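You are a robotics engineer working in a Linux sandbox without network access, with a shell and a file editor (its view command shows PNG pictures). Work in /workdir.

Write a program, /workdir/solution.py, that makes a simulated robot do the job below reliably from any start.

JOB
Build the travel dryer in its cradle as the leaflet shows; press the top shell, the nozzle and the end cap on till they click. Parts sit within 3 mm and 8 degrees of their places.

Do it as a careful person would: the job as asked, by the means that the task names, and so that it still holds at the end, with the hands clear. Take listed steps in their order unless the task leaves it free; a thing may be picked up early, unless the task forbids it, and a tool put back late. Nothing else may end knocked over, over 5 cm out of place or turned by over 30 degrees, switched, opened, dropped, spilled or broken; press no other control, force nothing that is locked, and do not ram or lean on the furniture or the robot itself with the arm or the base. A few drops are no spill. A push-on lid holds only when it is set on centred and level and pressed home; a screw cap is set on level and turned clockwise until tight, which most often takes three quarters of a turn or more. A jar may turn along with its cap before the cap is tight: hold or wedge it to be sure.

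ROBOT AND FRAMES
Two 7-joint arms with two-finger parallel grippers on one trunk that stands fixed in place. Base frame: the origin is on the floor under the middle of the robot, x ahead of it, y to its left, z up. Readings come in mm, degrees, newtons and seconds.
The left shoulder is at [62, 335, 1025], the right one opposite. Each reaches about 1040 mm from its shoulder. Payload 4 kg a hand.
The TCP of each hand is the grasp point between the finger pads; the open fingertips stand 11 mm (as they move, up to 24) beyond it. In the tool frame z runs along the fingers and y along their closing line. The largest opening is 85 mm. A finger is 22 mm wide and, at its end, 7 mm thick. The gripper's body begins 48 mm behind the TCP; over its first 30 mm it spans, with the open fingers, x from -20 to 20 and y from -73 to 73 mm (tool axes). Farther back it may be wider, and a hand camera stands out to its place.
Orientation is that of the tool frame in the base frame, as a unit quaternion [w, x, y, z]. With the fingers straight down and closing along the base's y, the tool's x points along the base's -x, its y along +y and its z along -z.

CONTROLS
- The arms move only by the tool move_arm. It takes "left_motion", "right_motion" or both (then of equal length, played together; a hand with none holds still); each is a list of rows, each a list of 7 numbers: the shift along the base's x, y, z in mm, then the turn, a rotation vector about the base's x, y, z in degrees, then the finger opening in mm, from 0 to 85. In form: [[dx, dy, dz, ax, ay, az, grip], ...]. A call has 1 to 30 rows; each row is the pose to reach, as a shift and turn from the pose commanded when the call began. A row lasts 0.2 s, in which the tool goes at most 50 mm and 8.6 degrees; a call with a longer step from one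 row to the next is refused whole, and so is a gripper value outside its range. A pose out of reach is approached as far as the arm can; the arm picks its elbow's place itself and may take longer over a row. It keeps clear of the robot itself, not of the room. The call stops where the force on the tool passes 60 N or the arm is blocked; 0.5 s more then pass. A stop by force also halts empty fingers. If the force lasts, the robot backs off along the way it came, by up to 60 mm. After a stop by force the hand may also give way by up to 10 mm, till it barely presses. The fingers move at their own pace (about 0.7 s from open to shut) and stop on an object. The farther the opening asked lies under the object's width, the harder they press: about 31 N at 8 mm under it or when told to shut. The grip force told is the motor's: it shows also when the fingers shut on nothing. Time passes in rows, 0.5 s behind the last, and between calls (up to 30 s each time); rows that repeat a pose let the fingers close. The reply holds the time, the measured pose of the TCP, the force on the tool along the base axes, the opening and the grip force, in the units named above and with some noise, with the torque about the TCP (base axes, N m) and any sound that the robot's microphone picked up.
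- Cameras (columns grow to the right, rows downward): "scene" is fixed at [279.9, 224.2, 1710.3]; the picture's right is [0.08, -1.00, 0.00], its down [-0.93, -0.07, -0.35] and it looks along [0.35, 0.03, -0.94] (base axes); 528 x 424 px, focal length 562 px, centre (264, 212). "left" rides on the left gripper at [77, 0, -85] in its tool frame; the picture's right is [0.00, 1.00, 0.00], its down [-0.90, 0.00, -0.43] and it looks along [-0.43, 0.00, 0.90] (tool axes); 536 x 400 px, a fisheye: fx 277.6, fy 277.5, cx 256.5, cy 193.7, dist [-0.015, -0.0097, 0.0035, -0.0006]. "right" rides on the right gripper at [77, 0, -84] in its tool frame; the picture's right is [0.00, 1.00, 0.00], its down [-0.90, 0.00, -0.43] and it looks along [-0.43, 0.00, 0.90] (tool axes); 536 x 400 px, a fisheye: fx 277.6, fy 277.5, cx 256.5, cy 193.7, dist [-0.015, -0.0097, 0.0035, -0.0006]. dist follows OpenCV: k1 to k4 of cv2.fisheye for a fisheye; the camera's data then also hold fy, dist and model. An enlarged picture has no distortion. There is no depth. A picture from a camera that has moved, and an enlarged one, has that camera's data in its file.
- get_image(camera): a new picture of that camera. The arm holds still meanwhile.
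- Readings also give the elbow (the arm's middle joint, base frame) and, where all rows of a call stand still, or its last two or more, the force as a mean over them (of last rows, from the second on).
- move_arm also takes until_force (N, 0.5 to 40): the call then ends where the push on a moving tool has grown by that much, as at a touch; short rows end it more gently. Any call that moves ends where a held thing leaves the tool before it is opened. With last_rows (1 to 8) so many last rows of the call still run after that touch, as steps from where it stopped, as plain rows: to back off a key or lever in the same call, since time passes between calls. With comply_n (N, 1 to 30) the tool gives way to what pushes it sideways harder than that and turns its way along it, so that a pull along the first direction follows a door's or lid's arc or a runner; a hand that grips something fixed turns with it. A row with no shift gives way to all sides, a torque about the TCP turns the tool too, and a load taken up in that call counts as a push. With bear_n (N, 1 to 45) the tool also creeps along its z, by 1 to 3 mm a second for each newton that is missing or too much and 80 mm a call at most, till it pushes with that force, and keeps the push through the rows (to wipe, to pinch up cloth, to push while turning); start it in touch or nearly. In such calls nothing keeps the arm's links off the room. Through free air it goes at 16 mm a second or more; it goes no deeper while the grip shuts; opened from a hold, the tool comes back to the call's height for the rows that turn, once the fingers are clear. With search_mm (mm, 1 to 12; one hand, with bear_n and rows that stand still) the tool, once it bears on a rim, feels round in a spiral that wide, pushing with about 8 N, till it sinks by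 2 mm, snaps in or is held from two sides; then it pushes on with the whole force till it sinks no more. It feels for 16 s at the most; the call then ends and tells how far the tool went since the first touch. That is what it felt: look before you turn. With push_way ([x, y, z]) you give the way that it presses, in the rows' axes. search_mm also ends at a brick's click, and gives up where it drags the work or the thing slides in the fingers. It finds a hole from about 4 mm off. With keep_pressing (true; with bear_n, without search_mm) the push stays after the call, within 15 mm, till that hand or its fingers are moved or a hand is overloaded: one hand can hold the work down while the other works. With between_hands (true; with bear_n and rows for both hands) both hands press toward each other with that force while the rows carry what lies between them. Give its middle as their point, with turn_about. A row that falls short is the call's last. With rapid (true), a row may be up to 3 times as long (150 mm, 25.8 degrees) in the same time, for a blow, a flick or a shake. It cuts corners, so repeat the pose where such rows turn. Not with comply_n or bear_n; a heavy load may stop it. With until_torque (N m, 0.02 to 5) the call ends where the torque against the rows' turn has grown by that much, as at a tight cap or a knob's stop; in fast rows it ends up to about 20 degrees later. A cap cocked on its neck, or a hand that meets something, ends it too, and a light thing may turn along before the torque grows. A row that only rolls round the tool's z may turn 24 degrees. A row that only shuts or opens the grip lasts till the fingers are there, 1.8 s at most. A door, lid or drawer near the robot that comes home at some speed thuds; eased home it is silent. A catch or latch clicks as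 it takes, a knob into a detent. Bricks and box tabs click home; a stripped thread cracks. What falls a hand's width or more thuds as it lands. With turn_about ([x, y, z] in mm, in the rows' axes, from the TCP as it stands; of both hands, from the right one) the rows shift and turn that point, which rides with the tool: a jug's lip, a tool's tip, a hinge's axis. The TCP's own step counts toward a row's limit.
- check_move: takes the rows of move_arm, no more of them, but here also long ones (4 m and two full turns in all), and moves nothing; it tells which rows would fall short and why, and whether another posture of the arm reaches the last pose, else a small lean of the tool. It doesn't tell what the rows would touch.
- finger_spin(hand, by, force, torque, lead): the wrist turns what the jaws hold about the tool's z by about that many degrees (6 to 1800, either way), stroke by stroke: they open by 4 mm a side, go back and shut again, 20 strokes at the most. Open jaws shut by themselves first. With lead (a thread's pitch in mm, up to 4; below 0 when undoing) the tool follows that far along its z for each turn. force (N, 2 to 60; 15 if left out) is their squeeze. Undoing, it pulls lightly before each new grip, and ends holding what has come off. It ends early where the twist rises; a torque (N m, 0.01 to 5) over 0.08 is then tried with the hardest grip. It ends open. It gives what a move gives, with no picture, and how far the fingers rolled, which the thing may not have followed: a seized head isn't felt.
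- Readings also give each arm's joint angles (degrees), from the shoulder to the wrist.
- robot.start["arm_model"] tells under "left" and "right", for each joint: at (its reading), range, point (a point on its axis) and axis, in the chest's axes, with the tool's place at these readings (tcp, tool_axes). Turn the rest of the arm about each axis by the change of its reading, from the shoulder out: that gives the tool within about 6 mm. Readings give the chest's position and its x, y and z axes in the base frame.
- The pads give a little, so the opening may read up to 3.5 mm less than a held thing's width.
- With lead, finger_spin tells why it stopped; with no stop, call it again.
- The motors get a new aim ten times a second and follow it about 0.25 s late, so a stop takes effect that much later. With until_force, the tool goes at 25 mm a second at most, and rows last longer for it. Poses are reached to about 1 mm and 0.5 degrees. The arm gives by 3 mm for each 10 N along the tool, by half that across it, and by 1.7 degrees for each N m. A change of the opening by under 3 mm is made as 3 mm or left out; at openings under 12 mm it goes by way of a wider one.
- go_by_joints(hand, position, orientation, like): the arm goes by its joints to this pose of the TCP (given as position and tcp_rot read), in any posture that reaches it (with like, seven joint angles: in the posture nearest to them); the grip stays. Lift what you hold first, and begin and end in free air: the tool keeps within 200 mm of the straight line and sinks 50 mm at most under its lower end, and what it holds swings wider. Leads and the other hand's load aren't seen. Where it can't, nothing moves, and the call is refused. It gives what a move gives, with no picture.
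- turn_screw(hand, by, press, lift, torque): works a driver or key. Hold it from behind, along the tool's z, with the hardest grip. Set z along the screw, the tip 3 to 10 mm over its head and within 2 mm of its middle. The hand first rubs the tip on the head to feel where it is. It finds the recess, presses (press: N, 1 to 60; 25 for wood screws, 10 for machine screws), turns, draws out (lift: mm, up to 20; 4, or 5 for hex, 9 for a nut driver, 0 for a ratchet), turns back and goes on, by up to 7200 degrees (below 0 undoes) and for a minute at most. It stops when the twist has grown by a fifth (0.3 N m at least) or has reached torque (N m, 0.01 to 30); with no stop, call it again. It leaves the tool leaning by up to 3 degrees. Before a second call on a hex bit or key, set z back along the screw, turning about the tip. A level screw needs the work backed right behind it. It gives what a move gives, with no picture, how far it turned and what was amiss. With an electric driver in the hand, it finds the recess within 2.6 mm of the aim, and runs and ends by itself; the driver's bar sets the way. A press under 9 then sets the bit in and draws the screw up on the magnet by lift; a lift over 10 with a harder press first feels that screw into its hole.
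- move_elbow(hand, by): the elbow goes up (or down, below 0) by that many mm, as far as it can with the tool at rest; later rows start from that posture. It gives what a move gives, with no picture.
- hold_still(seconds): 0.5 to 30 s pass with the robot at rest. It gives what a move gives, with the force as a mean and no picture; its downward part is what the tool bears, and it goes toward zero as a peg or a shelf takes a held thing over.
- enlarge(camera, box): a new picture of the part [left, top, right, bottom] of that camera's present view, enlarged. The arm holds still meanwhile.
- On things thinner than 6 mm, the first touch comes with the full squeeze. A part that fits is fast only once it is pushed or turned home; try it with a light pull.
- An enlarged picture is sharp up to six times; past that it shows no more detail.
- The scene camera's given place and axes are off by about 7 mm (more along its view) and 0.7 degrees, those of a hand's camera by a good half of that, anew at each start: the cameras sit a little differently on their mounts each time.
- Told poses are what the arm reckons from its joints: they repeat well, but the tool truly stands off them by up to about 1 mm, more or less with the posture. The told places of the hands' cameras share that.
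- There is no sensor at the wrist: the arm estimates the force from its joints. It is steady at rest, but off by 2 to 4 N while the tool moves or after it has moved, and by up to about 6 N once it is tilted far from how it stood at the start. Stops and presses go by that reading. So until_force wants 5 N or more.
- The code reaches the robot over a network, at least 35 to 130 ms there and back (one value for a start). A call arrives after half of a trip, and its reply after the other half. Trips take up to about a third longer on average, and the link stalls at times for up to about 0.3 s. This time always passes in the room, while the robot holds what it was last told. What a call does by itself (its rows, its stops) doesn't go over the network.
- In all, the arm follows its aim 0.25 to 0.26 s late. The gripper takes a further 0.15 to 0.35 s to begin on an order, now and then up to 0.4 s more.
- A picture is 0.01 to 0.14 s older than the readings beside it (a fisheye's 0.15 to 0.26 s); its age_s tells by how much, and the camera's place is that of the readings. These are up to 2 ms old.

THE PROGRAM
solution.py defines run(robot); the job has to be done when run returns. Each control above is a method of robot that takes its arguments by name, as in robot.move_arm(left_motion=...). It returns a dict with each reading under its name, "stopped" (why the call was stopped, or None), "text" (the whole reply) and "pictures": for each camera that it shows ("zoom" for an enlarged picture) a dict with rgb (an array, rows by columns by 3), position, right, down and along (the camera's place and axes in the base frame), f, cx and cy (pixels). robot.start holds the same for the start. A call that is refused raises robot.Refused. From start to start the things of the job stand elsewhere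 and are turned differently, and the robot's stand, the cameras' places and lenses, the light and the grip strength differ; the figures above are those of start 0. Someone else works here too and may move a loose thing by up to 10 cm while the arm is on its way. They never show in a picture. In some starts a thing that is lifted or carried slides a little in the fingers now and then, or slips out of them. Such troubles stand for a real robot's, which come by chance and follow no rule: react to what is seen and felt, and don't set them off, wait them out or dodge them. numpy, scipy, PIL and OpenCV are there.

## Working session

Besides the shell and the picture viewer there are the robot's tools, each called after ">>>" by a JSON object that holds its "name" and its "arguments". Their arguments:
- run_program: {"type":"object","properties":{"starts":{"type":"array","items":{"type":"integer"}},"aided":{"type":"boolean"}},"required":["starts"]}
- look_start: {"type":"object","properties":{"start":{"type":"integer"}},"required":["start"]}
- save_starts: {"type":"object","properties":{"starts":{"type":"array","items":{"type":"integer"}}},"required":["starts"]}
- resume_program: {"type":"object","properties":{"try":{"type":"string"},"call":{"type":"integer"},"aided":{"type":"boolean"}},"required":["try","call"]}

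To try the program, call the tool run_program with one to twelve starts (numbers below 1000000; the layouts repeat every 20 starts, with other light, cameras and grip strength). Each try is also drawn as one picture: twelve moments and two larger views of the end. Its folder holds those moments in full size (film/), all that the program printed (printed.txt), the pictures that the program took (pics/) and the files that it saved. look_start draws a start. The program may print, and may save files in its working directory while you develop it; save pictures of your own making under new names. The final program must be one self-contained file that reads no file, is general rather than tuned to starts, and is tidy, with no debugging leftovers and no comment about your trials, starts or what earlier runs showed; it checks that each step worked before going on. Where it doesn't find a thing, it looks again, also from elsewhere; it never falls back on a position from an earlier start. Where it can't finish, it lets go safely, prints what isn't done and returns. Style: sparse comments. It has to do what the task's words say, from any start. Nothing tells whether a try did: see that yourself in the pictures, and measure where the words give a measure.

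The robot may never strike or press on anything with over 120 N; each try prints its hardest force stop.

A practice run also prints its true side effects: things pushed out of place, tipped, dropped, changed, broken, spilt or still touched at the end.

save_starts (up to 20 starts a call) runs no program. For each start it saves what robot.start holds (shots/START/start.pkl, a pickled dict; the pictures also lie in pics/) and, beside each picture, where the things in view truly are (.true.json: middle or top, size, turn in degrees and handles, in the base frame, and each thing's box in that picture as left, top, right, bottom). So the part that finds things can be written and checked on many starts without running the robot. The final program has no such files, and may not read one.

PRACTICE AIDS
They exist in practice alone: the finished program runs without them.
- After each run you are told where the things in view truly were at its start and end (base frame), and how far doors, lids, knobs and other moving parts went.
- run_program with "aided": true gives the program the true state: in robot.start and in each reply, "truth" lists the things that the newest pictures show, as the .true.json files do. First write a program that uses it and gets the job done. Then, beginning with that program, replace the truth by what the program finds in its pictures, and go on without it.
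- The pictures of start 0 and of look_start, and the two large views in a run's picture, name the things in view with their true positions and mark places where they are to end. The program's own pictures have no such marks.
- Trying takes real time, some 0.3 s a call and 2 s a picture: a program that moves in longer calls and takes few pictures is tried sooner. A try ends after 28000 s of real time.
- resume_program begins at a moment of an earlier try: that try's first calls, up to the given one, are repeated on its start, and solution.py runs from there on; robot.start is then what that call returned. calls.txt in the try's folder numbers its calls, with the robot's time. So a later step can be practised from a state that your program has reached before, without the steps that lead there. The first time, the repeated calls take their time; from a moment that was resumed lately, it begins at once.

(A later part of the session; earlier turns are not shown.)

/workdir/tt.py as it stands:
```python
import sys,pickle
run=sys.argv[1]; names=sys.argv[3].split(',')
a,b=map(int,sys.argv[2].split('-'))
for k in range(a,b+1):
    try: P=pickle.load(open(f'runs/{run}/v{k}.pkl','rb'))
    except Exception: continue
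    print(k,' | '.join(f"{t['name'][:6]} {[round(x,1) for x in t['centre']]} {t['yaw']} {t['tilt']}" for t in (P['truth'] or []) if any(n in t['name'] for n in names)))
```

```bash
cd /workdir; cat tp2.txt; cat runs/055_start103/log.txt; tail -8 runs/055_start103/calls.txt | cut -c1-700; grep -hE "switch block (survey|glance)" runs/055_start10[2679]/log.txt | cut -c1-150; python3 tt.py 055_start102 10-10 switch
```

```text
041_start36 end cap [ 0. -1.  0.] [ 56.  84. -34.] 2 move move seat 24 s
041_start34 mouth grille [-0.3  0.   1. ] [-44.  63. -24.] 2 move seat 20 s
041_start28 end cap [ 0. -1.  0.] [ 51.  85. -34.] 1 move move seat 24 s
041_start3 mouth grille [-0.7  0.   0.7] [-69.  47. -24.] 3 drag seat 40 s
041_start5 nozzle [ 0.9  0.  -0.4] [-79. -77. -19.] 14 move move seat 20 s
041_start36 nozzle [0.9 0.  0.4] [-102.   84.  -19.] 11 move move move seat 14 s
041_start22 nozzle [-0.9  0.  -0.4] [-116.   70.  -19.] 2 move move seat 80 s
041_start36 mouth grille [ 0. -1.  0.] [-66.  72. -43.] 6 move move seat 32 s
041_start22 intake screen [ 0. -1.  0.] [-34.  92. -43.] 6 move move seat 24 s
041_start34 mouth grille [0. 1. 0.] [-64.  90. -43.] 8 move move seat 27 s
041_start5 mouth grille [-0. -1. -0.] [-47.  92. -43.] 5 move move seat 36 s
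041_start3 nozzle [1. 0. 0.] [-96.  91. -18.] 7 move move move seat 32 s
041_start3 nozzle [0. 1. 0.] [-141.   60.  -35.] 4 move move seat 19 s
041_start22 mouth grille [0. 1. 0.] [ 49. -70. -43.] 1 STUCK 10 s
041_start36 nozzle [-0.9  0.  -0.4] [-136.   64.  -19.] 3 drag move move seat 64 s
041_start28 nozzle [-0.9  0.   0.4] [-78.  91. -19.] 7 move move seat 37 s
Counter({(2, 'seat'): 52, (1, 'seat'): 40, (3, 'seat'): 24, (4, 'seat'): 3, (1, 'STUCK'): 1})
16s c6 p2 shell 0.70 0.86 T[743.4 292.9 785.3][-0.00 -0.00 0.02]
8 18.5 s enlarge
9 20.3 s move_arm
10 20.4 s enlarge
11 22.7 s move_arm
12 23.5 s move_arm
13 24.2 s move_arm
14 25.0 s move_arm
15 25.8 s move_arm
23s c12 p5 switch block survey 0.63 T[575.9 81.4 750.5][0.00 -0.00 -145.7]
83s c40 p10 switch block glance [0.85 0.41 0.34] T[574.3 79.5 750.5][0.00 0.00 -145.8]
22s c12 p5 switch block survey 0.59 T[556.3 85.5 750.5][-0.00 0.00 -157.1]
81s c40 p10 switch block glance [0.90 0.47 0.33] T[554.7 84.8 750.5][0.00 0.00 -157.4]
23s c12 p5 switch block survey 0.57 T[572.7 77.3 750.5][-0.00 0.00 -37.0]
80s c40 p10 switch block glance [0.87 0.43 0.32] T[571.1 77.7 750.5][-0.00 0.00 -37.1]
22s c12 p5 switch block survey 0.62 T[571.7 337.7 750.5][-0.00 0.00 -147.7]
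82s c40 p10 switch block glance [0.85 0.42 0.35] T[570.2 338.5 750.5][-0.00 0.00 -147.9]
10 switch [570.0, 87.0, 750.0] 125.0 0
```

```bash
cd /workdir && wc -l src/*.py && cat src/a_geometry.py src/c_arm.py
```

```text
  328 src/a_geometry.py
  408 src/b_vision.py
  155 src/c_arm.py
   52 src/collect.py
  206 src/d_plan.py
  619 src/e_job.py
   54 src/z_debug.py
 1822 total
"""Builds the travel dryer in its cradle with the left arm and its hand camera. Lengths in mm, angles in degrees."""
import itertools
import re
from collections import Counter, namedtuple
from contextlib import suppress
from dataclasses import dataclass, field
from functools import cache, cached_property

import cv2
import numpy as np
from scipy.ndimage import gaussian_filter1d, maximum_filter, maximum_filter1d
from scipy.spatial import ConvexHull, cKDTree
from scipy.spatial.transform import Rotation

TABLE = 740.0
X, Y, Z = np.eye(3)


# ---------------------------------------------------------------- poses

def rot(vector):
    return Rotation.from_rotvec(np.array(vector, float), degrees=True).as_matrix()


def rotvec(R):
    return Rotation.from_matrix(R[:3, :3]).as_rotvec(degrees=True)


def pose(position=(0, 0, 0), R=np.eye(3)):
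    T = np.eye(4)
    T[:3, :3], T[:3, 3] = R, position
    return T


def inv(T):
    return np.linalg.inv(T)


def shifted(T, by):
    return pose(by) @ T


def at(T, points):
    return np.asarray(points, float) @ T[:3, :3].T + T[:3, 3]


def norm(v):
    return np.linalg.norm(v, axis=-1)


def unit(v):
    return v / np.maximum(norm(v), 1e-9)[..., None]


def dot(a, b):
    return (a * b).sum(-1)


def swing(a, b):
    """Rotation vector of the shortest turn from direction a to direction b."""
    axis = np.cross(a, b)
    return unit(axis) * np.degrees(np.arctan2(norm(axis), a @ b))


def yaw_of(T):
    return np.degrees(np.arctan2(-T[0, 1], T[1, 1]))


def wrap(angle):
    return (angle + 180) % 360 - 180


# ---------------------------------------------------------------- shapes

class Solid:
    """A convex body of one material, with points sampled along its edges and inside it."""

    def __init__(self, points, stuff='black', blunt=0.0, edged=True, spacing=1.5):
        points = np.array(points, float)
        hull = ConvexHull(points)
        self.points, self.volume, self.stuff, self.blunt = points[hull.vertices], hull.volume, stuff, blunt
        self.planes = np.unique(hull.equations.round(3), axis=0)
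        samples = []
        for i, facet in enumerate(hull.simplices if edged else []):
            for k, j in enumerate(hull.neighbors[i]):
                n1, n2 = hull.equations[[i, j], :3]
                a, b = points[np.delete(facet, k)]
                length = norm(b - a) - 3 * blunt
                if j > i and n1 @ n2 < 0.9999 and length > 0:
                    count = max(1, round(length / spacing))
                    for s in (np.arange(count) + 0.5) / count - 0.5:
                        samples.append([(a + b) / 2 + unit(b - a) * length * s, unit(b - a), n1, n2])
        self.edges = np.array(samples).reshape(-1, 4, 3)
        mix = np.random.default_rng(0).dirichlet(np.full(len(self.points), 2.5 / len(self.points)), 40)
        self.spots = mix @ self.points

    def hides(self, eye, points):
        near = self.planes[:, :3] @ eye + self.planes[:, 3] - 0.03
        far = points @ self.planes[:, :3].T + self.planes[:, 3] - 0.03
        with np.errstate(divide='ignore', invalid='ignore'):
            t = near / (near - far)
        enter = np.where(near > 0, np.where(far < near, t, 2), 0).max(1)
        leave = np.where((near <= 0) & (far > 0), t, 1).min(1)
        return enter < leave

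    def distance(self, points):
        return (points @ self.planes[:, :3].T + self.planes[:, 3]).max(1)


def clearance(points, things, most=12.0):
    """How near the points come to these shapes at their poses."""
    for shape, T in things:
        local = at(inv(T), points)
        for solid in shape:
            near = local[((local > solid.points.min(0) - most) & (local < solid.points.max(0) + most)).all(1)]
            if len(near):
                most = min(most, solid.distance(near).min())
    return most


def hidden(eye, points, things):
    covered = np.zeros(len(points), bool)
    for shape, T in things:
        local = at(inv(T), eye), at(inv(T), points)
        for solid in shape:
            covered |= solid.hides(*local)
    return covered


def corners(xs, ys, zs):
    return np.array(list(itertools.product(xs, ys, zs)), float)


def block(x, y, z, stuff, centre=(0, 0, 0)):
    return Solid(corners((-x / 2, x / 2), (-y / 2, y / 2), (-z / 2, z / 2)) + centre, stuff, blunt=0.9)


def rings(profile, angles):
    """Points of circles about the y axis; profile lists (y, radius)."""
    a = np.radians(angles)
    return np.vstack([np.stack([r * np.cos(a), np.full(len(a), y), r * np.sin(a)], 1) for y, r in profile])


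def turned(profile, stuff, **options):
    return Solid(rings(profile, np.arange(0, 360, 7.5)), stuff, **options)


def octagon(y0, y1, stuff):
    return Solid(rings([(y0, 21.65), (y1, 21.65)], np.arange(22.5, 360, 45)), stuff, blunt=1.2)


def disc(radius, stuff):
    return [turned([(-2.5, radius - 1), (-1.5, radius), (1.5, radius), (2.5, radius - 1)], stuff)]


def half_shell(side):
    """The top (side 1) or bottom (side -1) shell; origin on the barrel's axis, the handle along -x."""
    sections = ([(-73.7, 23.0), (-60.4, 23.0)], [(-60.4, 26.0), (-57.7, 26.0)],
                [(-57.7, 25.2), (-8.8, 29.9), (43.9, 29.9), (59.8, 27.8)],
                [(59.8, 28.5), (62.3, 28.5)], [(62.3, 25.5), (73.7, 25.5)])
    barrel = [Solid(rings(s, side * np.linspace(0, 180, 25)), 'red', spacing=2.5) for s in sections]
    for solid in barrel:
        p, along = solid.edges[:, 0], solid.edges[:, 1]
        solid.edges = solid.edges[(abs(p[:, 2]) > 0.01) | (abs(along[:, 0]) < 0.9)]
    points = []
    for z, inset in ((0, 0), (8.5, 0), (10.6, 0.4), (12.4, 1.6), (13.6, 3.4), (14, 5.5)):
        for y, first in ((26, 90), (2, 180)):
            for a in np.radians(first + np.arange(0, 91, 30)):
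                points.append([-129.7 + (6 - inset) * np.cos(a), y + (6 - inset) * np.sin(a), side * z])
        points += [[-22, -4 + inset, side * z], [-22, 32 - inset, side * z]]
    handle = Solid(points, 'red', spacing=2.5)
    x, y, z = handle.edges[:, 0].T
    notched = (abs(z) < 5) & ((abs(y - 14) < 10) | (y < 0) & ((abs(x + 72) < 12) | (abs(x + 43) < 7)))
    handle.edges = handle.edges[~notched & ((abs(x + 101) > 13) | (side > 0))]
    return barrel + [handle]


def nozzle():
    a = np.radians(np.arange(0, 360, 15))
    slot = np.stack([21 * np.sign(np.cos(a + 1e-3)) + 6 * np.cos(a), np.full(len(a), -40), 6 * np.sin(a)], 1)
    return [turned([(-10, 26), (10, 26)], 'black'),
            Solid(np.vstack([slot, rings([(-10, 26)], np.arange(0, 360, 7.5))]), 'black')]


def rolls(step, end=360):
    return [rot(Y * a) for a in np.arange(0, end, step)]


def flipped(turns):
    return turns + [R @ rot(Z * 180) for R in turns]


@dataclass(eq=False)
class Part:
    """A part in its own frame, which lies along the shell's axes when the part is seated."""
    name: str
    shape: list
    seat: tuple                 # in the shell's frame
    jaws: list                  # ways to hold it: closing line, width, middle; the first is the one for seating
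    depth: float                # how far the fingertips then pass that middle
    alike: list                 # turns that leave it the same
    downs: list                 # sides it can lie on, the proper one first
    rack: tuple = ()            # what a round part stands in: boxes as half width, y range and height
    raised: float = 0.0         # how far over the table it rests

    @property
    def racked(self):
        return bool(self.rack)

    @cached_property
    def rack_shape(self):
        table = self.points[:, 2].min()
        return [Solid(corners((-x, x), ys, (table, table + height)), edged=False) for x, ys, height in self.rack]

    @cached_property
    def points(self):
        return np.vstack([solid.points for solid in self.shape])

    @cached_property
    def cloud(self):
        points = np.vstack([self.points] + [solid.edges[:, 0] for solid in self.shape])
        return points[::len(points) // 400 + 1]

    @cached_property
    def size(self):
        return np.ptp(self.points, axis=0).max()

    @cached_property
    def big(self):
        return bool(self.size > 100)

    @cached_property
    def middle(self):
        solids = [solid for solid in self.shape if solid.stuff == self.shape[0].stuff]
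        return np.average([solid.points.mean(0) for solid in solids], 0, [solid.volume for solid in solids])

    @cached_property
    def attitudes(self):
        """Ways in which it may be turned after a fall."""
        if self.big:
            tilts = [O] + [rot(Z * a) @ X * 18 for a in range(0, 360, 60)]
            return [rot(tilt) @ rot(Z * yaw) for tilt in tilts for yaw in range(0, 360, 10)]
        return Rotation.random(max(120, 2000 // len(self.alike)), random_state=1).as_matrix()

    def resting(self, down, yaw, place):
        """Its pose on this side with its middle over a place."""
        R = rot(Z * yaw) @ rot(X * 180 if down[2] > 0.99 else swing(down, -Z))
        return pose([*(place - R @ self.middle)[:2], TABLE + self.raised - (self.points @ R[2]).min()], R)

    def spin(self, down):
        """How many of the turns about this direction leave it the same."""
        return sum(R @ down @ down > 0.999 for R in self.alike)

    def upright(self, T):
        return max((T[:3, :3] @ R)[2, 2] for R in self.alike) > 0.98

    def nearest(self, T, to):
        """Of the poses that come to the same as T, the one nearest to another."""
        turn = T[:3, :3].T @ to[:3, :3]
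        return T @ pose(R=max(self.alike, key=lambda R: np.vdot(R, turn)))

    def same(self, T, U, mm, degrees):
        return norm(T[:3, 3] - U[:3, 3]) < mm and norm(rotvec(inv(self.nearest(T, U)) @ U)) < degrees


O = np.zeros(3)
SAME = [np.eye(3)]
BOTTOM = Part('bottom shell', half_shell(-1), O, [], 0, SAME, [-Z], raised=15.4)
SCREEN = Part('intake screen', disc(23.5, 'blue'), (0, 54.4, 0), [(Y, 5, O), (X, 47, O)], -7,
              flipped(rolls(15)), [-Z, Y], [(25.5, (-8.5, 8.5), 9)])
GRILLE = Part('mouth grille', disc(21, 'steel'), (0, -52.5, 0), [(Y, 5, O), (X, 42, O)], -7,
              flipped(rolls(15)), [-Z, Y], [(24, (-8.5, 8.5), 9)])
HEATER = Part('heater', [turned([(-12, 18), (12, 18)], 'coil', edged=False), octagon(-22, -12, 'cream'),
                         octagon(12, 22, 'cream')],
              (0, -20.7, 0), [(X, 40, O), (Y, 44, O)], -1, flipped(rolls(45)), [-Z, Y])
MOTOR = Part('fan motor', [octagon(-11, 11, 'black'), turned([(16, 17), (27.5, 17)], 'white', edged=False),
                           turned([(-11.2, 12), (11.2, 12)], 'silver', edged=False)],
             (0, 18, 0), [(X, 40, O), (Y, 38.5, 8.2 * Y)], -1, rolls(45), [-Z, Y, -Y])
SWITCH = Part('switch block', [block(34, 20, 21, 'white'), block(10, 12, 9, 'silver', -16 * Y)],
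              (-72, 14, -0.9), [(X, 34, O), (Y, 32, -6 * Y), (Z, 21, O)], -1, rolls(180), [-Z, X, Y])
BUTTON = Part('cold shot button', [block(13, 20, 21, 'blue'), block(10, 12, 9, 'blue', -16 * Y)],
              (-43, 14, -0.9), [(Y, 32, -6 * Y), (X, 13, O), (Z, 21, O)], -1, rolls(180), [-Z, X, Y])
INLET = Part('cord inlet', [block(16, 24, 21, 'black'),
                            Solid([[x, y, z] for x, y in ((-5.6, 0), (4.4, -5.9), (4.4, 5.9)) for z in (10.55, 10.65)], 'white')],
             (-125.3, 14, -0.9), [(Y, 24, O), (X, 16, O), (Z, 21, O)], -2, SAME, [-Z, X, -X, Y, -Y, Z])
CAPACITOR = Part('capacitor', [block(12, 22, 21, 'yellow')], (-101, 14, -0.9), [(Y, 22, O), (X, 12, O), (Z, 21, O)], -2,
                 flipped(rolls(180)), [-Z, X, Y])
TOP = Part('top shell', half_shell(1), O, [(Y, 36, np.array([x, 14, 0])) for x in (-52, -76, -100)], -3,
           SAME, [-Z], raised=6.0)
NOZZLE = Part('nozzle', nozzle(), (0, -70.5, 0), [(R @ X, 52, -4 * Y) for R in rolls(15, 180)], 6,
              rolls(180), [R @ -Z for R in rolls(22.5, 180)] + [Y], [(24.5, (-7, 16), 8), (21, (-39, -33), 17)])
CAP = Part('end cap', [turned([(-11, 28.5), (8.7, 28.5), (11, 26.2)], 'black'),
                       turned([(11, 20), (11.2, 20)], 'holes', edged=False),
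                       turned([(-11.2, 20), (-11, 20)], 'hollow', edged=False)],
           (0, 73.5, 0), [(X, 57, 3 * Y)], 6, rolls(15), [-Z, Y, -Y], [(27, (-15.5, 15.5), 9)])
INNARDS = [SCREEN, GRILLE, HEATER, MOTOR, SWITCH, BUTTON, INLET, CAPACITOR]
PARTS = INNARDS + [TOP, NOZZLE, CAP]

# In the shell's frame: the bottom shell as a hollow trough, the cradle, and the room that other things take up.
TROUGH = [Solid(rings([(-73.7, 23), (-60, 26), (-8.8, 29.9), (60, 29.9), (73.7, 25.5), (-73.7, 21), (73.7, 21)],
                      [a, a + 15, a + 30]), edged=False) for a in range(180, 360, 30)] + BOTTOM.shape[-1:]
CRADLE = [Solid(corners(xs, ys, (-46, top)), edged=False) for xs, ys, top in
          (((-41, 41), (-49, -35), -14), ((-41, 41), (43, 57), -14), ((-113, -93), (-15, 43), -3))]
SURROUNDINGS = [Solid([[x, y, z] for x, z in ((99, -46), (600, -46), (600, 670)) for y in (-900, 400)], edged=False),
                Solid(corners((-50, 100), (-700, -348), (-46, 125)), edged=False)]


def fingertip(opening):
    """How far the fingertips stand beyond the TCP."""
    return np.sqrt(57.5 ** 2 - (opening / 2 - 5.6) ** 2) - 33


def pad_faces(opening):
    """The grey sides of the finger pads that face the hand camera, in the tool frame."""
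    zs = fingertip(opening) - np.array([2.6, 36.6])
    return [Solid(corners((10.9, 11), s * (opening / 2 + np.array([1.42, 6.47])), zs), 'silver') for s in (-1, 1)]


def gripper(opening):
    """Boxes (x, y and z ranges in the tool frame) that hold the fingers, the hand and its camera."""
    tip, half = fingertip(opening), opening / 2
    boxes = [((-20, 20), (-71, 71), (-90, -48)), ((-45, 45), (-45, 45), (-200, -85)), ((45, 100), (-30, 30), (-130, -72))]
    for s in (-1, 1):
        boxes += [((-11, 11), (s * half, s * (half + 7)), (tip - 6.5, tip)),
                  ((-11, 11), (s * half, s * (half + 13.5)), (tip - 41, tip - 6.5)),
                  ((-14, 14), (s * half, s * (half + 32)), (tip - 52, tip - 41)),
                  ((-17, 17), (s * min(half, 20), s * max(half + 32, 57)), (-48, tip - 52))]
    return boxes


# ---------------------------------------------------------------- the arm

SHOULDER = np.array([62.0, 335.0, 1025.0])
DOWN = np.diag([1.0, -1.0, -1.0])


class Mishap(Exception):
    """A step didn't go as planned."""


def outward(T):
    x, y, _ = T[:3, 3] - SHOULDER
    return np.degrees(np.arctan2(y, x))


def stance(T, near=None):
    """A hand pose as its place, the camera's heading and a lean. Paths are straight lines in these numbers."""
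    lean = swing(-Z, T[:3, 2])
    x, y, _ = rot(-lean) @ T[:3, 0]
    near = outward(T) if near is None else near
    return np.r_[T[:3, 3], near + wrap(np.degrees(np.arctan2(y, x)) - near), lean]


def hand_pose(numbers):
    return pose(numbers[:3], rot(numbers[4:]) @ rot(Z * numbers[3]) @ DOWN)


def between(a, b, mm, degrees):
    d = b - a
    count = int(np.ceil(max(1, norm(d[:3]) / mm, (abs(d[3]) + norm(d[4:])) / degrees)))
    return [hand_pose(a + d * k / count) for k in range(1, count + 1)]


def in_reach(T):
    return norm(at(T, -309.5 * Z) - SHOULDER) < 727 and abs(stance(T)[3] - outward(T)) < 167


def backed(T, mm):
    return T @ pose(-mm * Z)


def lifted(T, height):
    return shifted(T, Z * max(0, height - T[2, 3]))


def lookout(place, distance, heading, slant):
    """A pose that points the fingers at a place, slanting to the camera's side, and leaning as far as the reach needs."""
    out = unit((place - SHOULDER) * [1, 1, 0])
    for lean in range(0, 50, 4):
        T = backed(hand_pose(np.r_[place, heading, lean * np.cross(out, Z) + rot(Z * heading) @ Y * slant]), distance)
        if in_reach(shifted(T, 6 * out)):
            break
    return T


class Arm:
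    """The left arm with its gripper and camera."""

    def __init__(self, robot):
        self.robot, self.grip, self.sounds = robot, 85.0, []
        self.read(robot.start)
        self.fisheye = picture = robot.start['pictures']['left']
        camera = pose(picture['position'], np.stack([picture[k] for k in ('right', 'down', 'along')], 1))
        self.eye = inv(self.tcp) @ camera
        self.lens = Lens(pose(self.eye[:3, :3].T @ self.eye[:3, 3]))

    def read(self, reply):
        self.tcp = pose(reply['left_position'], Rotation.from_quat(np.roll(reply['left_tcp_rot'], -1)).as_matrix())
        self.stance = stance(self.tcp, outward(self.tcp) - reply['left_joint angles'][6])
        self.opening = min(85.0, reply['left_grip_width'])
        self.force = np.array(reply['left_wrist_force'])

    def call(self, control, **arguments):
        reply = getattr(self.robot, control)(**arguments)
        self.sounds += re.findall('snap|pop', reply['text'].partition('heard')[2])
        return reply

    @property
    def clicks(self):
        """How many parts have clicked home and not popped out again."""
        return self.sounds.count('snap') - self.sounds.count('pop')

    def play(self, rows, **options):
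        """Plays rows of a shift and a turn. Returns why they were stopped, if they were."""
        reply = self.call('move_arm', left_motion=[[*map(float, row), float(self.grip)] for row in rows], **options)
        self.read(reply)
        trace(self, rows, options, reply) #D
        if 'left the tool' in (reply['stopped'] or ''):
            raise Mishap('it slipped from the fingers')
        return reply['stopped']

    def rows(self, poses):
        return [[*(T - self.tcp)[:3, 3], *rotvec(T @ inv(self.tcp))] for T in poses]

    def go(self, T, step=45, within=3):
        for _ in range(5):
            poses = between(self.stance, stance(T), step, 8)
            stopped = self.play(self.rows(poses[:20] + [poses[:20][-1]]))
            if stopped:
                break
            if len(poses) <= 20 and norm(self.tcp[:3, 3] - T[:3, 3]) < within:
                return
        raise Mishap(f'the hand fell short ({stopped or "out of reach"})')

    def go_exactly(self, T):
        for _ in range(3):
            self.go(T, 20)
            if norm(self.tcp[:2, 3] - T[:2, 3]) < 0.3:
                break

    def touch(self, T, force=6):
        """Goes toward T till something is in the way. Returns how far it is short of it."""
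        self.play(self.rows(between(self.stance, stance(T), 5, 2)), until_force=force)
        return max(0, (self.tcp - T)[2, 3])

    def travel(self, T, height=TABLE + 125, step=45):
        """Goes to T by way of this height of the TCP."""
        for U in lifted(self.tcp, height), lifted(T, height), T:
            if norm(U[:3, 3] - self.tcp[:3, 3]) > 3 or norm(rotvec(U @ inv(self.tcp))) > 2:
                self.go(U, step)

        self.grip = np.clip(opening, 0, 85)
        self.play([np.zeros(6)] * 3)

    def can_follow(self, poses):
        stances = [self.stance] + [stance(T) for T in poses]
        path = [T for a, b in zip(stances, stances[1:]) for T in between(a, b, 150, 60)]
        try:
            text = self.call('check_move', left_motion=[[*map(float, row), 85] for row in self.rows(path)])['text']
        except self.robot.Refused:
            return all(map(in_reach, poses))
        if 'every row is in reach' not in text: print('   check:', text[:300]) #D
        return 'every row is in reach' in text

    def view(self, place, radius):
        """An enlarged picture of what lies within this radius of a place."""
        sight, f = at(inv(self.tcp @ self.eye), place), self.fisheye['f']
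        middle = unit(sight[:2]) * f * np.arctan2(norm(sight[:2]), sight[2]) + [self.fisheye['cx'], self.fisheye['cy']]
        half = np.clip(f * np.arctan(radius / norm(sight)), 45, 180)
        middle = np.clip(middle, half, np.array(self.fisheye['rgb'].shape[1::-1]) - half)
        reply = self.call('enlarge', camera='left', box=[int(v) for v in np.r_[middle - half, middle + half]])
        keep(self, reply) #D
        return View(reply['pictures']['zoom'], self.tcp, self.opening, self.lens)

    def look(self, place, distance, radius, heading=0, slant=0):
        T, self.grip = lookout(place, distance, heading, slant), 85
        self.travel(T, max(TABLE + 125, min(T[2, 3], self.tcp[2, 3])))
        return self.view(place, radius)

    def park_other(self):
        shift = np.array([380, -420, 1080]) - self.robot.start['right_position']
        self.read(self.call('move_arm', right_motion=[[*map(float, shift * k / 16), 0, 0, 0, 85] for k in range(1, 17)]))
```

```bash
cd /workdir && cat src/b_vision.py
```

```text
# ---------------------------------------------------------------- vision

# Mean and spread of log brightness, log red/green and log blue/green, all against the mat's colour.
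STUFFS = {
    'mat': ((-0.05, 0.0, 0.0), (0.5, 0.025, 0.025)),
    'wood': ((0.1, 0.28, -0.27), (0.4, 0.05, 0.06)),
    'red': ((-0.6, 0.85, 0.03), (0.45, 0.3, 0.08)),
    'blue': ((-0.4, -0.27, 0.3), (0.45, 0.12, 0.09)),
    'yellow': ((-0.15, 0.27, -0.8), (0.4, 0.07, 0.22)),
    'black': ((-1.1, 0.09, -0.04), (0.45, 0.04, 0.03)),
    'white': ((0.3, 0.11, -0.06), (0.4, 0.03, 0.025)),
    'cream': ((0.1, 0.135, -0.115), (0.45, 0.03, 0.03)),
    'silver': ((-0.25, 0.085, -0.035), (0.3, 0.03, 0.025)),
    'coil': ((-0.7, 0.18, -0.18), (0.45, 0.04, 0.045)),
}
MIRRORED_SHELL = (-0.6, 0.24, -0.035), (0.4, 0.1, 0.03)
TINTS = {'red': (1.0, -0.7, -0.3), 'blue': (-0.9, -0.1, 1.0), 'yellow': (0.4, 0.6, -1.0)}

# Points on edges: place, direction, the way out across the edge, how far to trust it, the material if it is an outline.
Edges = namedtuple('Edges', 'place along across trust stuff')


@dataclass
class Lens:
    """What is learnt about the hand camera: its place against the told one, and the mat's colour in it."""
    mount: np.ndarray
    mat: np.ndarray = field(default_factory=lambda: np.full(3, 120.0))


class View:
    """An enlarged picture of the hand camera."""

    def __init__(self, picture, tcp, opening, lens):
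        self.rgb = cv2.GaussianBlur(picture['rgb'].astype(np.float32), (0, 0), 0.7)
        self.tone = np.sqrt(self.rgb)
        self.f, self.centre = picture['f'], np.array([picture['cx'], picture['cy']]) - 0.5
        self.told = pose(tcp[:3, 3], np.stack([picture[k] for k in ('right', 'down', 'along')], 1))
        self.tcp, self.opening, self.lens, self.slants = tcp, opening, lens, {}
        self.hand = [Solid(corners(*box), edged=False) for box in gripper(opening)[:1] + gripper(opening)[3:]]

    @property
    def camera(self):
        return self.told @ self.lens.mount

    @cached_property
    def colours(self):
        r, g, b = cv2.split(np.log(cv2.GaussianBlur(self.rgb, (0, 0), 1.0) / self.lens.mat.astype(np.float32) + 0.08))
        return cv2.merge([(r + g + b) / 3, r - g, b - g])

    @cached_property
    def stuff(self):
        """For each material, how well each pixel's colour fits it against the best-fitting one (0 to 1)."""
        def odds(mean, spread):
            return (1 + (((self.colours - np.float32(mean)) / np.float32(spread)) ** 2).sum(2) / 5) ** -4

        maps = {name: odds(*colour) for name, colour in STUFFS.items()}
        best = np.maximum(np.max(list(maps.values()), 0), 1e-3)
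        maps = {name: (value / best) ** 0.7 for name, value in maps.items()}
        glare = np.clip((self.rgb.min(2) - 160) / 25, 0, 1) * (self.colours[..., 0] > 0.3)
        maps['white'] = np.maximum(maps['white'], glare)
        maps['black'] = np.maximum(maps['black'], 0.7 * maps['coil'] * (self.colours[..., 0] < -0.6))
        for name in 'cream', 'silver':
            maps[name] = np.maximum(maps[name], 0.7 * maps['white'])
        maps['steel'] = np.maximum(maps['silver'], 0.9 * np.minimum(1, odds(*MIRRORED_SHELL) / best))
        light = np.log(self.blur(self.rgb.mean(2), 0.4) / self.lens.mat.mean() + 0.15).astype(np.float32)
        rough = np.clip(self.blur(abs(light - self.blur(light, 1.5)), 2) / 0.05 - 0.5, 0, 1)
        return maps | {'holes': maps['black'] * rough, 'hollow': maps['black'] * (1 - rough)}

    @cached_property
    def grain(self):
        """Pixels per mm on the table in the middle of the picture."""
        return self.f / norm(self.on_plane(np.array(self.rgb.shape[1::-1]) / 2, TABLE + 10) - self.camera[:3, 3])

    def blur(self, image, mm):
        return cv2.GaussianBlur(image, (0, 0), mm * self.grain)

    def slant(self, mm):
        """The direction of the picture's edges, as cosine and sine of the doubled angle, fading where they are faint."""
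        if mm not in self.slants:
            tone = self.blur(self.tone, 0.4)
            gx, gy = (cv2.Sobel(tone, cv2.CV_32F, *d) * max(1, 0.5 * self.grain) / 8 for d in ((1, 0), (0, 1)))
            xx, yy, xy = (self.blur(g.sum(2), mm) for g in (gx * gx, gy * gy, gx * gy))
            self.slants[mm] = cv2.merge([xx - yy, 2 * xy]) / (xx + yy + 0.02)[..., None]
        return self.slants[mm]

    def project(self, points):
        local = at(inv(self.camera), points)
        return self.f * local[..., :2] / np.maximum(local[..., 2:], 1) + self.centre

    def inside(self, pixels, margin=2):
        return ((pixels > margin) & (pixels < np.array(self.rgb.shape[1::-1]) - 1 - margin)).all(-1)

    def on_plane(self, pixels, height):
        C = self.camera
        rays = ((np.asarray(pixels, float) - self.centre) / self.f) @ C[:3, :2].T + C[:3, 2]
        return C[:3, 3] + rays * ((height - C[2, 3]) / np.minimum(rays[..., 2], -0.05))[..., None]

    def sample(self, image, points):
        pixels = self.project(points).astype(np.float32)
        return cv2.remap(image, pixels, None, cv2.INTER_LINEAR, borderMode=cv2.BORDER_REPLICATE)

    def hidden(self, points, things):
        return hidden(self.camera[:3, 3], points, things)

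    def edges(self, shape, T, others):
        """The shape's edge points in sight. Unless others is None, the hand and these things may hide some."""
        found, eye = [], at(inv(T), self.camera[:3, 3])
        for solid in shape:
            p, along, n1, n2 = solid.edges.transpose(1, 0, 2)
            sight = unit(eye - p)
            front1, front2 = dot(n1, sight), dot(n2, sight)
            outline = front1 * front2 < 0
            keep = (outline | ((front1 > 0) & (front2 > 0) & (dot(n1, n2) < 0.8))) & (abs(dot(along, sight)) < 0.95)
            grazed = (np.maximum(front1, front2) < 0.35) & (solid.stuff == 'red')
            trust = np.where(outline & ~grazed, 1, 0.2)
            p, along, n1, n2, sight, outline, trust = (a[keep] for a in (p, along, n1, n2, sight, outline, trust))
            across = unit(np.cross(along, sight))
            across *= np.sign(dot(across, n1 + n2) + 1e-9)[:, None]
            bulge = np.where(outline[:, None], across, unit(n1 + n2))
            p = p + solid.blunt * (bulge - (n1 + n2) / (1 + dot(n1, n2))[:, None])
            keep = np.ones(len(p), bool)
            for other in shape:
                if other is not solid:
                    keep &= ~other.hides(eye, p)
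            found.append([a[keep] for a in (at(T, p), along @ T[:3, :3].T, across @ T[:3, :3].T, trust,
                                            np.where(outline, solid.stuff, ''))])
        found = Edges(*map(np.concatenate, zip(*found)))
        pixels, outline = self.project(found.place), found.stuff != ''
        apart = cKDTree(pixels[outline]).query(pixels)[0] * norm(found.place - self.camera[:3, 3]) / self.f
        keep = self.inside(pixels, 4) & (outline | (apart > 2.5))
        if others is not None:
            keep &= ~self.hidden(found.place, [(self.hand, self.tcp), *others])
        return Edges(*(a[keep] for a in found))

    def spots(self, shape, T, others=()):
        """For each solid in sight, its material and the points that should show it."""
        found = []
        for solid in shape:
            points = at(T, solid.spots)
            rest = [other for other in shape if other is not solid]
            points = points[~self.hidden(points, [(rest, T), *others])]
            grazed = solid.stuff in ('holes', 'hollow') and abs(unit(self.camera[:3, 3] - T[:3, 3]) @ T[:3, 1]) < 0.6
            if len(points) > 3 and not grazed:
                found.append((solid.stuff, points))
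        return found

    def nearest_edges(self, edges, reach):
        """How far out from each edge point the picture's edge lies, how clear it is (0 to 1), and a pixel's size."""
        p, along, across, _, stuffs = edges
        pixel = np.median(norm(p - self.camera[:3, 3])) / self.f
        step = max(reach / 7, 0.6 * pixel)
        s = np.arange(-20, 21) * step
        lines = p[:, None] + s[:, None] * across[:, None]
        profile = sum(self.sample(self.tone, lines + k * max(0.5, pixel) * along[:, None]) for k in (-1, 0, 1)) / 3
        width = max(1.0, 1.2 * pixel / step)
        fall = -gaussian_filter1d(profile, width, axis=1, order=1, mode='nearest') * width
        slope, gate = norm(fall), np.ones(fall.shape[:2])
        side = max(0.8, 2.5 * pixel, step) * across[:, None]
        for name in set(stuffs) - {''}:
            rows = stuffs == name
            within, without = (self.sample(self.stuff[name], lines[rows] + k * side[rows]) for k in (-1, 1))
            gate[rows] = 0.2 + np.clip(within - without, 0, 1)
            if name in TINTS:
                gate[rows] *= 0.15 + np.clip(2 * unit(fall[rows]) @ TINTS[name], 0, 1)
        peak = slope * gate * (slope == maximum_filter1d(slope, 3, axis=1))
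        best = np.clip((peak * np.exp(-0.5 * (s / max(reach, 1.5 * pixel)) ** 2)).argmax(1), 1, 39)
        a, b, c = (slope[np.arange(len(p)), best + k] for k in (-1, 0, 1))
        offset = s[best] + step * np.clip(0.5 * (a - c) / np.minimum(a - 2 * b + c, -1e-6), -1, 1)
        return offset, b ** 2 / (b ** 2 + 0.12 ** 2), pixel


def fit(shape, T, views, freedom, reach=3.0, others=(), axes=np.eye(3)):
    """Moves a shape onto its edges in the views. freedom: how far it may shift along and turn about the axes.
    Returns the pose and the share of its edges that were met."""
    prior = np.maximum(freedom, 1e-3) ** -2.0
    total, share = np.zeros(6), 0.0
    for scale in np.r_[np.geomspace(reach, min(reach, 0.4), 6), 0.3, 0.3]:
        rows = []
        for view in views:
            edges = p, _, across, trust, _ = view.edges(shape, T, others)
            if len(p) >= 5:
                offset, clear, pixel = view.nearest_edges(edges, scale)
                weight = clear * trust * min(1, 50 / len(p)) / max(0.2, 0.5 * pixel, 0.3 * scale) ** 2
                met = clear * np.exp(-0.5 * (offset / max(0.5, pixel)) ** 2)
                rows.append(np.column_stack([across @ axes, np.radians(np.cross(p - T[:3, 3], across)) @ axes,
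                                             offset, weight, met, trust]))
        if not rows:
            return T, 0.0
        rows = np.vstack(rows)
        A, (offset, weight, met, trust) = rows[:, :6], rows[:, 6:].T
        share, change = np.average(met, weights=trust), np.zeros(6)
        for _ in range(4):
            robust = weight / (1 + ((offset - A @ change) / scale) ** 2)
            change = np.linalg.solve(A.T @ (A * robust[:, None]) + np.diag(prior), A.T @ (offset * robust) - prior * total)
        total += change
        T = pose(T[:3, 3] + axes @ change[:3], rot(axes @ change[3:6]) @ T[:3, :3])
    return T, share


def calibrate(view):
    """Corrects the camera's mount so that the finger pads are seen where they are. Returns the share of edges met."""
    pads, freedom, axes = pad_faces(view.opening), [8, 8, 8, 0.5, 0.5, 0.5], view.camera[:3, :3]
    starts = [pose(axes @ shift) @ view.tcp for shift in corners((-4, 0, 4), (-4, 4), (-7, 0, 7))]
    seen, _ = max((fit(pads, T, [view], freedom, 3, None, axes) for T in starts), key=lambda found: found[1])
    seen, share = fit(pads, seen, [view], freedom, 1, None, axes)
    view.lens.mount = inv(view.told) @ view.tcp @ inv(seen) @ view.camera
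    return share


def likeness(view, shape, T, others=(), shifts=np.zeros((1, 2))):
    """How well the colours in the picture suit the shape, for each shift of it in pixels."""
    means = []
    for stuff, points in view.spots(shape, T, others):
        pixels = view.project(points)
        pixels = pixels[view.inside(pixels)]
        if len(pixels):
            where = (shifts[:, None] + pixels).astype(np.float32)
            means.append(0.1 + 0.9 * cv2.remap(view.stuff[stuff], where, None, cv2.INTER_LINEAR).mean(1))
    return np.exp(np.log(means).mean(0)) if means else np.zeros(len(shifts))


def patches(view, part):
    """Where the picture, at a quarter of its size, has a patch of the part's colour and size."""
    small = cv2.resize(view.stuff[part.shape[0].stuff], None, fx=0.25, fy=0.25, interpolation=cv2.INTER_AREA)
    return view.blur(small, part.size / 18) - 0.8 * view.blur(small, part.size / 9)


def peaks(values, least):
    found = np.nonzero((values == maximum_filter(values, 5)) & (values > least))
    return np.transpose(found)[np.argsort(-values[found])]


def blobs(view, part, height):
    """Places at this height where the picture has such a patch, the plainest first."""
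    return view.on_plane(4 * peaks(patches(view, part), 0.06)[:, ::-1] + 1.5, height)


def lumps(views, part, place, within):
    """Places at any height, round this one, where all the pictures have such a patch."""
    steps, heights = np.arange(-within, within, 4), np.arange(4, 90, 4)
    grid = (corners(steps, steps, heights) + [*place[:2], TABLE]).reshape(len(steps), len(steps), -1, 3)
    pixels = [(view.project(grid.reshape(len(steps), -1, 3)).astype(np.float32) - 1.5) / 4 for view in views]
    values = np.min([cv2.remap(patches(view, part), p, None, cv2.INTER_LINEAR) for view, p in zip(views, pixels)], 0)
    return [grid[tuple(index)] for index in peaks(values.reshape(grid.shape[:3]), 0.04)]


def changes(view, earlier, moved, part):
    """Pixels at which something like the part has appeared since an earlier view from the same place, with how plainly."""
    pixels = np.stack(np.meshgrid(*map(np.arange, view.rgb.shape[1::-1])), -1)
    places = view.on_plane(pixels, TABLE + 10)
    now, then = view.colours, earlier.sample(earlier.colours, places)
    then += np.median(now - then, (0, 1))
    near = np.ones((5, 5), np.uint8)
    change = np.maximum(0, np.maximum(now - cv2.dilate(then, near), cv2.erode(then, near) - now))
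    changed = np.clip(norm(change / np.float32([0.45, 0.05, 0.05])) - 0.7, 0, 1) * earlier.inside(earlier.project(places))
    known = np.zeros(changed.shape, np.uint8)
    for other, T in moved:
        for solid in other.shape:
            cv2.fillConvexPoly(known, cv2.convexHull(view.project(at(T, solid.points)).astype(np.int32)), 1)
    changed[cv2.dilate(known, near, iterations=2) > 0] = 0
    plain = view.blur(changed * np.max([view.stuff[solid.stuff] for solid in part.shape], 0), part.size / 5)
    return [(plain[row, column], (column, row)) for row, column in peaks(plain, 0.06)]


def guesses(views, part, poses, offsets):
    """Shifts each pose by the offset that suits the pictures best. Returns them, the best first."""
    found = []
    for T in poses:
        score = np.ones(len(offsets))
        for view in views:
            edges = view.edges(part.shape, T, None)
            if len(edges.place) < 10:
                break
            place, along = (a[::len(a) // 100 + 1] for a in edges[:2])
            pixels, shifts = view.project(place), view.project(T[:3, 3] + offsets) - view.project(T[:3, 3])
            dx, dy = unit(view.project(place + along) - pixels).T
            where = (shifts[:, None] + pixels).astype(np.float32)
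            met = cv2.remap(view.slant(2.4 if part.big else 1), where, None, cv2.INTER_LINEAR)
            met = np.maximum(met[..., 0] * (dy * dy - dx * dx) - met[..., 1] * 2 * dx * dy, 0).mean(1)
            score *= (0.1 + met) * likeness(view, part.shape, T, (), shifts)
        else:
            found.append((score.max(), pose(offsets[score.argmax()]) @ T))
    return [T for _, T in sorted(found, key=lambda guess: -guess[0])]


RACKS = [Solid(corners((0, 2000), (-2000, 2000), (TABLE - 5, TABLE + 8.5)), edged=False)], np.eye(4)


def rate(view, part, T, others, share):
    """How well the picture bears out the part at T (0 to 1), and how much of it the picture shows."""
    seen = len(view.edges(part.shape, T, others).place) / max(len(view.edges(part.shape, T, None).place), 1)
    whole = view.inside(view.project(at(T, part.points))).mean()
    return share * likeness(view, part.shape, T, [(view.hand, view.tcp), *others])[0], seen * whole ** 2


def settle(view, part, T, others, reach=2.0):
    """Fits a part that rests about at T. Returns its pose, how well that fits, and how much of it shows."""
    freedom, axes = [5, 5, 0, 0, 0, 8], np.eye(3)
    if part.big:
        freedom = [8, 8, 4, 4, 4, 5] if part is TOP else [8, 8, 0, 0, 0, 5]
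        T, _ = fit(part.shape, T, [view], freedom, 3 * reach, others)
    elif part.racked and abs(T[2, 1]) < 0.5:
        others, axes = [*others, RACKS], rot(Z * yaw_of(T))
        freedom = [5, 5, 0.2, 1, 10 if part is NOZZLE else 0, 8]
    T, share = fit(part.shape, T, [view], freedom, reach, others, axes)
    if part is TOP:
        # One view tells little of the distance; it lies on the table or on its low rails.
        height, sight = at(T, part.points)[:, 2].min() - TABLE, (T - view.camera)[:3, 3]
        T = shifted(T, sight * (np.clip(height, 0, part.raised) - height) / sight[2])
    return T, *rate(view, part, T, others, share)


Sighting = namedtuple('Sighting', 'sure part pose')


def confirm(views, part, T, others):
    """Tries a pose on all the views that would show it."""
    fits = []
    for view in views:
        if view.inside(view.project(T[:3, 3])):
            U, good, shown = settle(view, part, T, others)
            near = np.exp(-(max(0, norm(U[:3, 3] - T[:3, 3]) - 3) / 3) ** 2)
            fits.append((good * near, shown * view.grain / max(v.grain for v in views), U))
    if not fits:
        return Sighting(0.0, part, T)
    sure = sum(good * weight for good, weight, _ in fits) / max(sum(weight for _, weight, _ in fits), 0.45)
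    return Sighting(sure * usual(part, T), part, max(fits, key=lambda f: f[0] * f[1])[2])


def sightings(views, part, allowed, others, downs, expected=()):
    """Where the part may rest, as expected or on one of these sides; the surest first."""
    found = [confirm(views, part, T, others) for T in expected]
    steps = 3.0 * np.arange(-12, 13) if part.big else 1.2 * np.arange(-8, 9)
    for view, down in itertools.product(views, downs):
        middle = part.resting(down, 0, O)
        places = [p for p in blobs(view, part, at(middle, part.middle)[2]) if allowed(p) and not view.hidden(p[None], others)]
        yaws = np.arange(0, 360 / part.spin(down), 7.5 if part.big else 15)
        poses = [part.resting(down, yaw, place) for place in places[:2 if part.big else 6] for yaw in yaws]
        for T in distinct(part, guesses([view], part, poses, corners(steps, steps, [0])), 4):
            T, good, _ = settle(view, part, T, others)
            if good > 0.3 and allowed(T[:3, 3]) and not any(part.same(T, s.pose, 3, 8) for s in found):
                found.append(confirm(views, part, T, others))
    return sorted(found, key=lambda s: -s.sure)


def pinpoint(views, part, T, others, reach=2.0):
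    """Fits a part that is free to lie in any way."""
    for scale in 1 + reach * (1 + part.big), 1.0:
        T, _ = fit(part.shape, T, views, [4, 4, 4, 8, 8, 8], scale, others)
    good, shown = np.transpose([rate(view, part, T, others, fit(part.shape, T, [view], np.zeros(6), 0.4, others)[1])
                                for view in views])
    return Sighting(good @ shown / max(shown.sum(), 0.35 * len(views)), part, T)


def tumbled(views, part, place, within, others):
    """Where the part may have come to lie, in any way and on or against anything."""
    steps = 4.0 * np.arange(-8, 9) if part.big else 2.0 * np.arange(-4, 5)
    offsets, found = corners(steps, steps, steps[abs(steps) < 13]), []
    seeds = [seed for seed in lumps(views, part, place, within) if part.big or clearance(seed[None], others) > -2]
    for seed in [place, *seeds[:3]]:
        poses = [pose(seed - R @ part.middle, R) for R in part.attitudes]
        found += [pinpoint(views, part, T, others) for T in distinct(part, guesses(views, part, poses, offsets), 8)]
        if found and max(seen.sure for seen in found) > 0.6:
            break
    return [seen for seen in found if supported(part, seen.pose, others)]


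def supported(part, T, others):
    """Whether the part could lie so: neither in the air nor sunk into something."""
    cloud = at(T, part.cloud)
    height, room = cloud[:, 2].min() - TABLE, clearance(cloud, others)
    return height > -3 and (part.big or room > -7) and (height < 12 or room < 4)


def pierced(part, T, others):
    """Whether other things would run through the part."""
    return any(clearance(at(U, solid.spots), [(part.shape, T)]) < -4 for shape, U in others for solid in shape)


def usual(part, T):
    """Less than 1 for a pose in which the part isn't laid out."""
    R = part.nearest(T, np.eye(4))
    return 1.0 if (np.trace(R[:3, :3]) > 2.8 if part.racked else part.upright(T)) else 0.88


def distinct(part, poses, count):
    kept = []
    for T in poses:
        if len(kept) < count and not any(part.same(T, U, 0.2 * part.size, 20) for U in kept):
            kept.append(T)
    return kept


def overlap(a, b):
    """Whether two sightings claim the same room."""
    spots = at(inv(b.pose) @ a.pose, np.vstack([solid.spots for solid in a.part.shape]))
    return np.mean(np.min([solid.distance(spots) for solid in b.part.shape], 0) < 0) > 0.15


def agreed(found, least=0.35):
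    """Gives each part its surest sighting that no surer one contradicts."""
    kept = []
    for s in sorted(found, key=lambda s: -s.sure):
        if s.sure > least and not any(k.part is s.part or overlap(k, s) or overlap(s, k) for k in kept):
            kept.append(s)
    return kept
```

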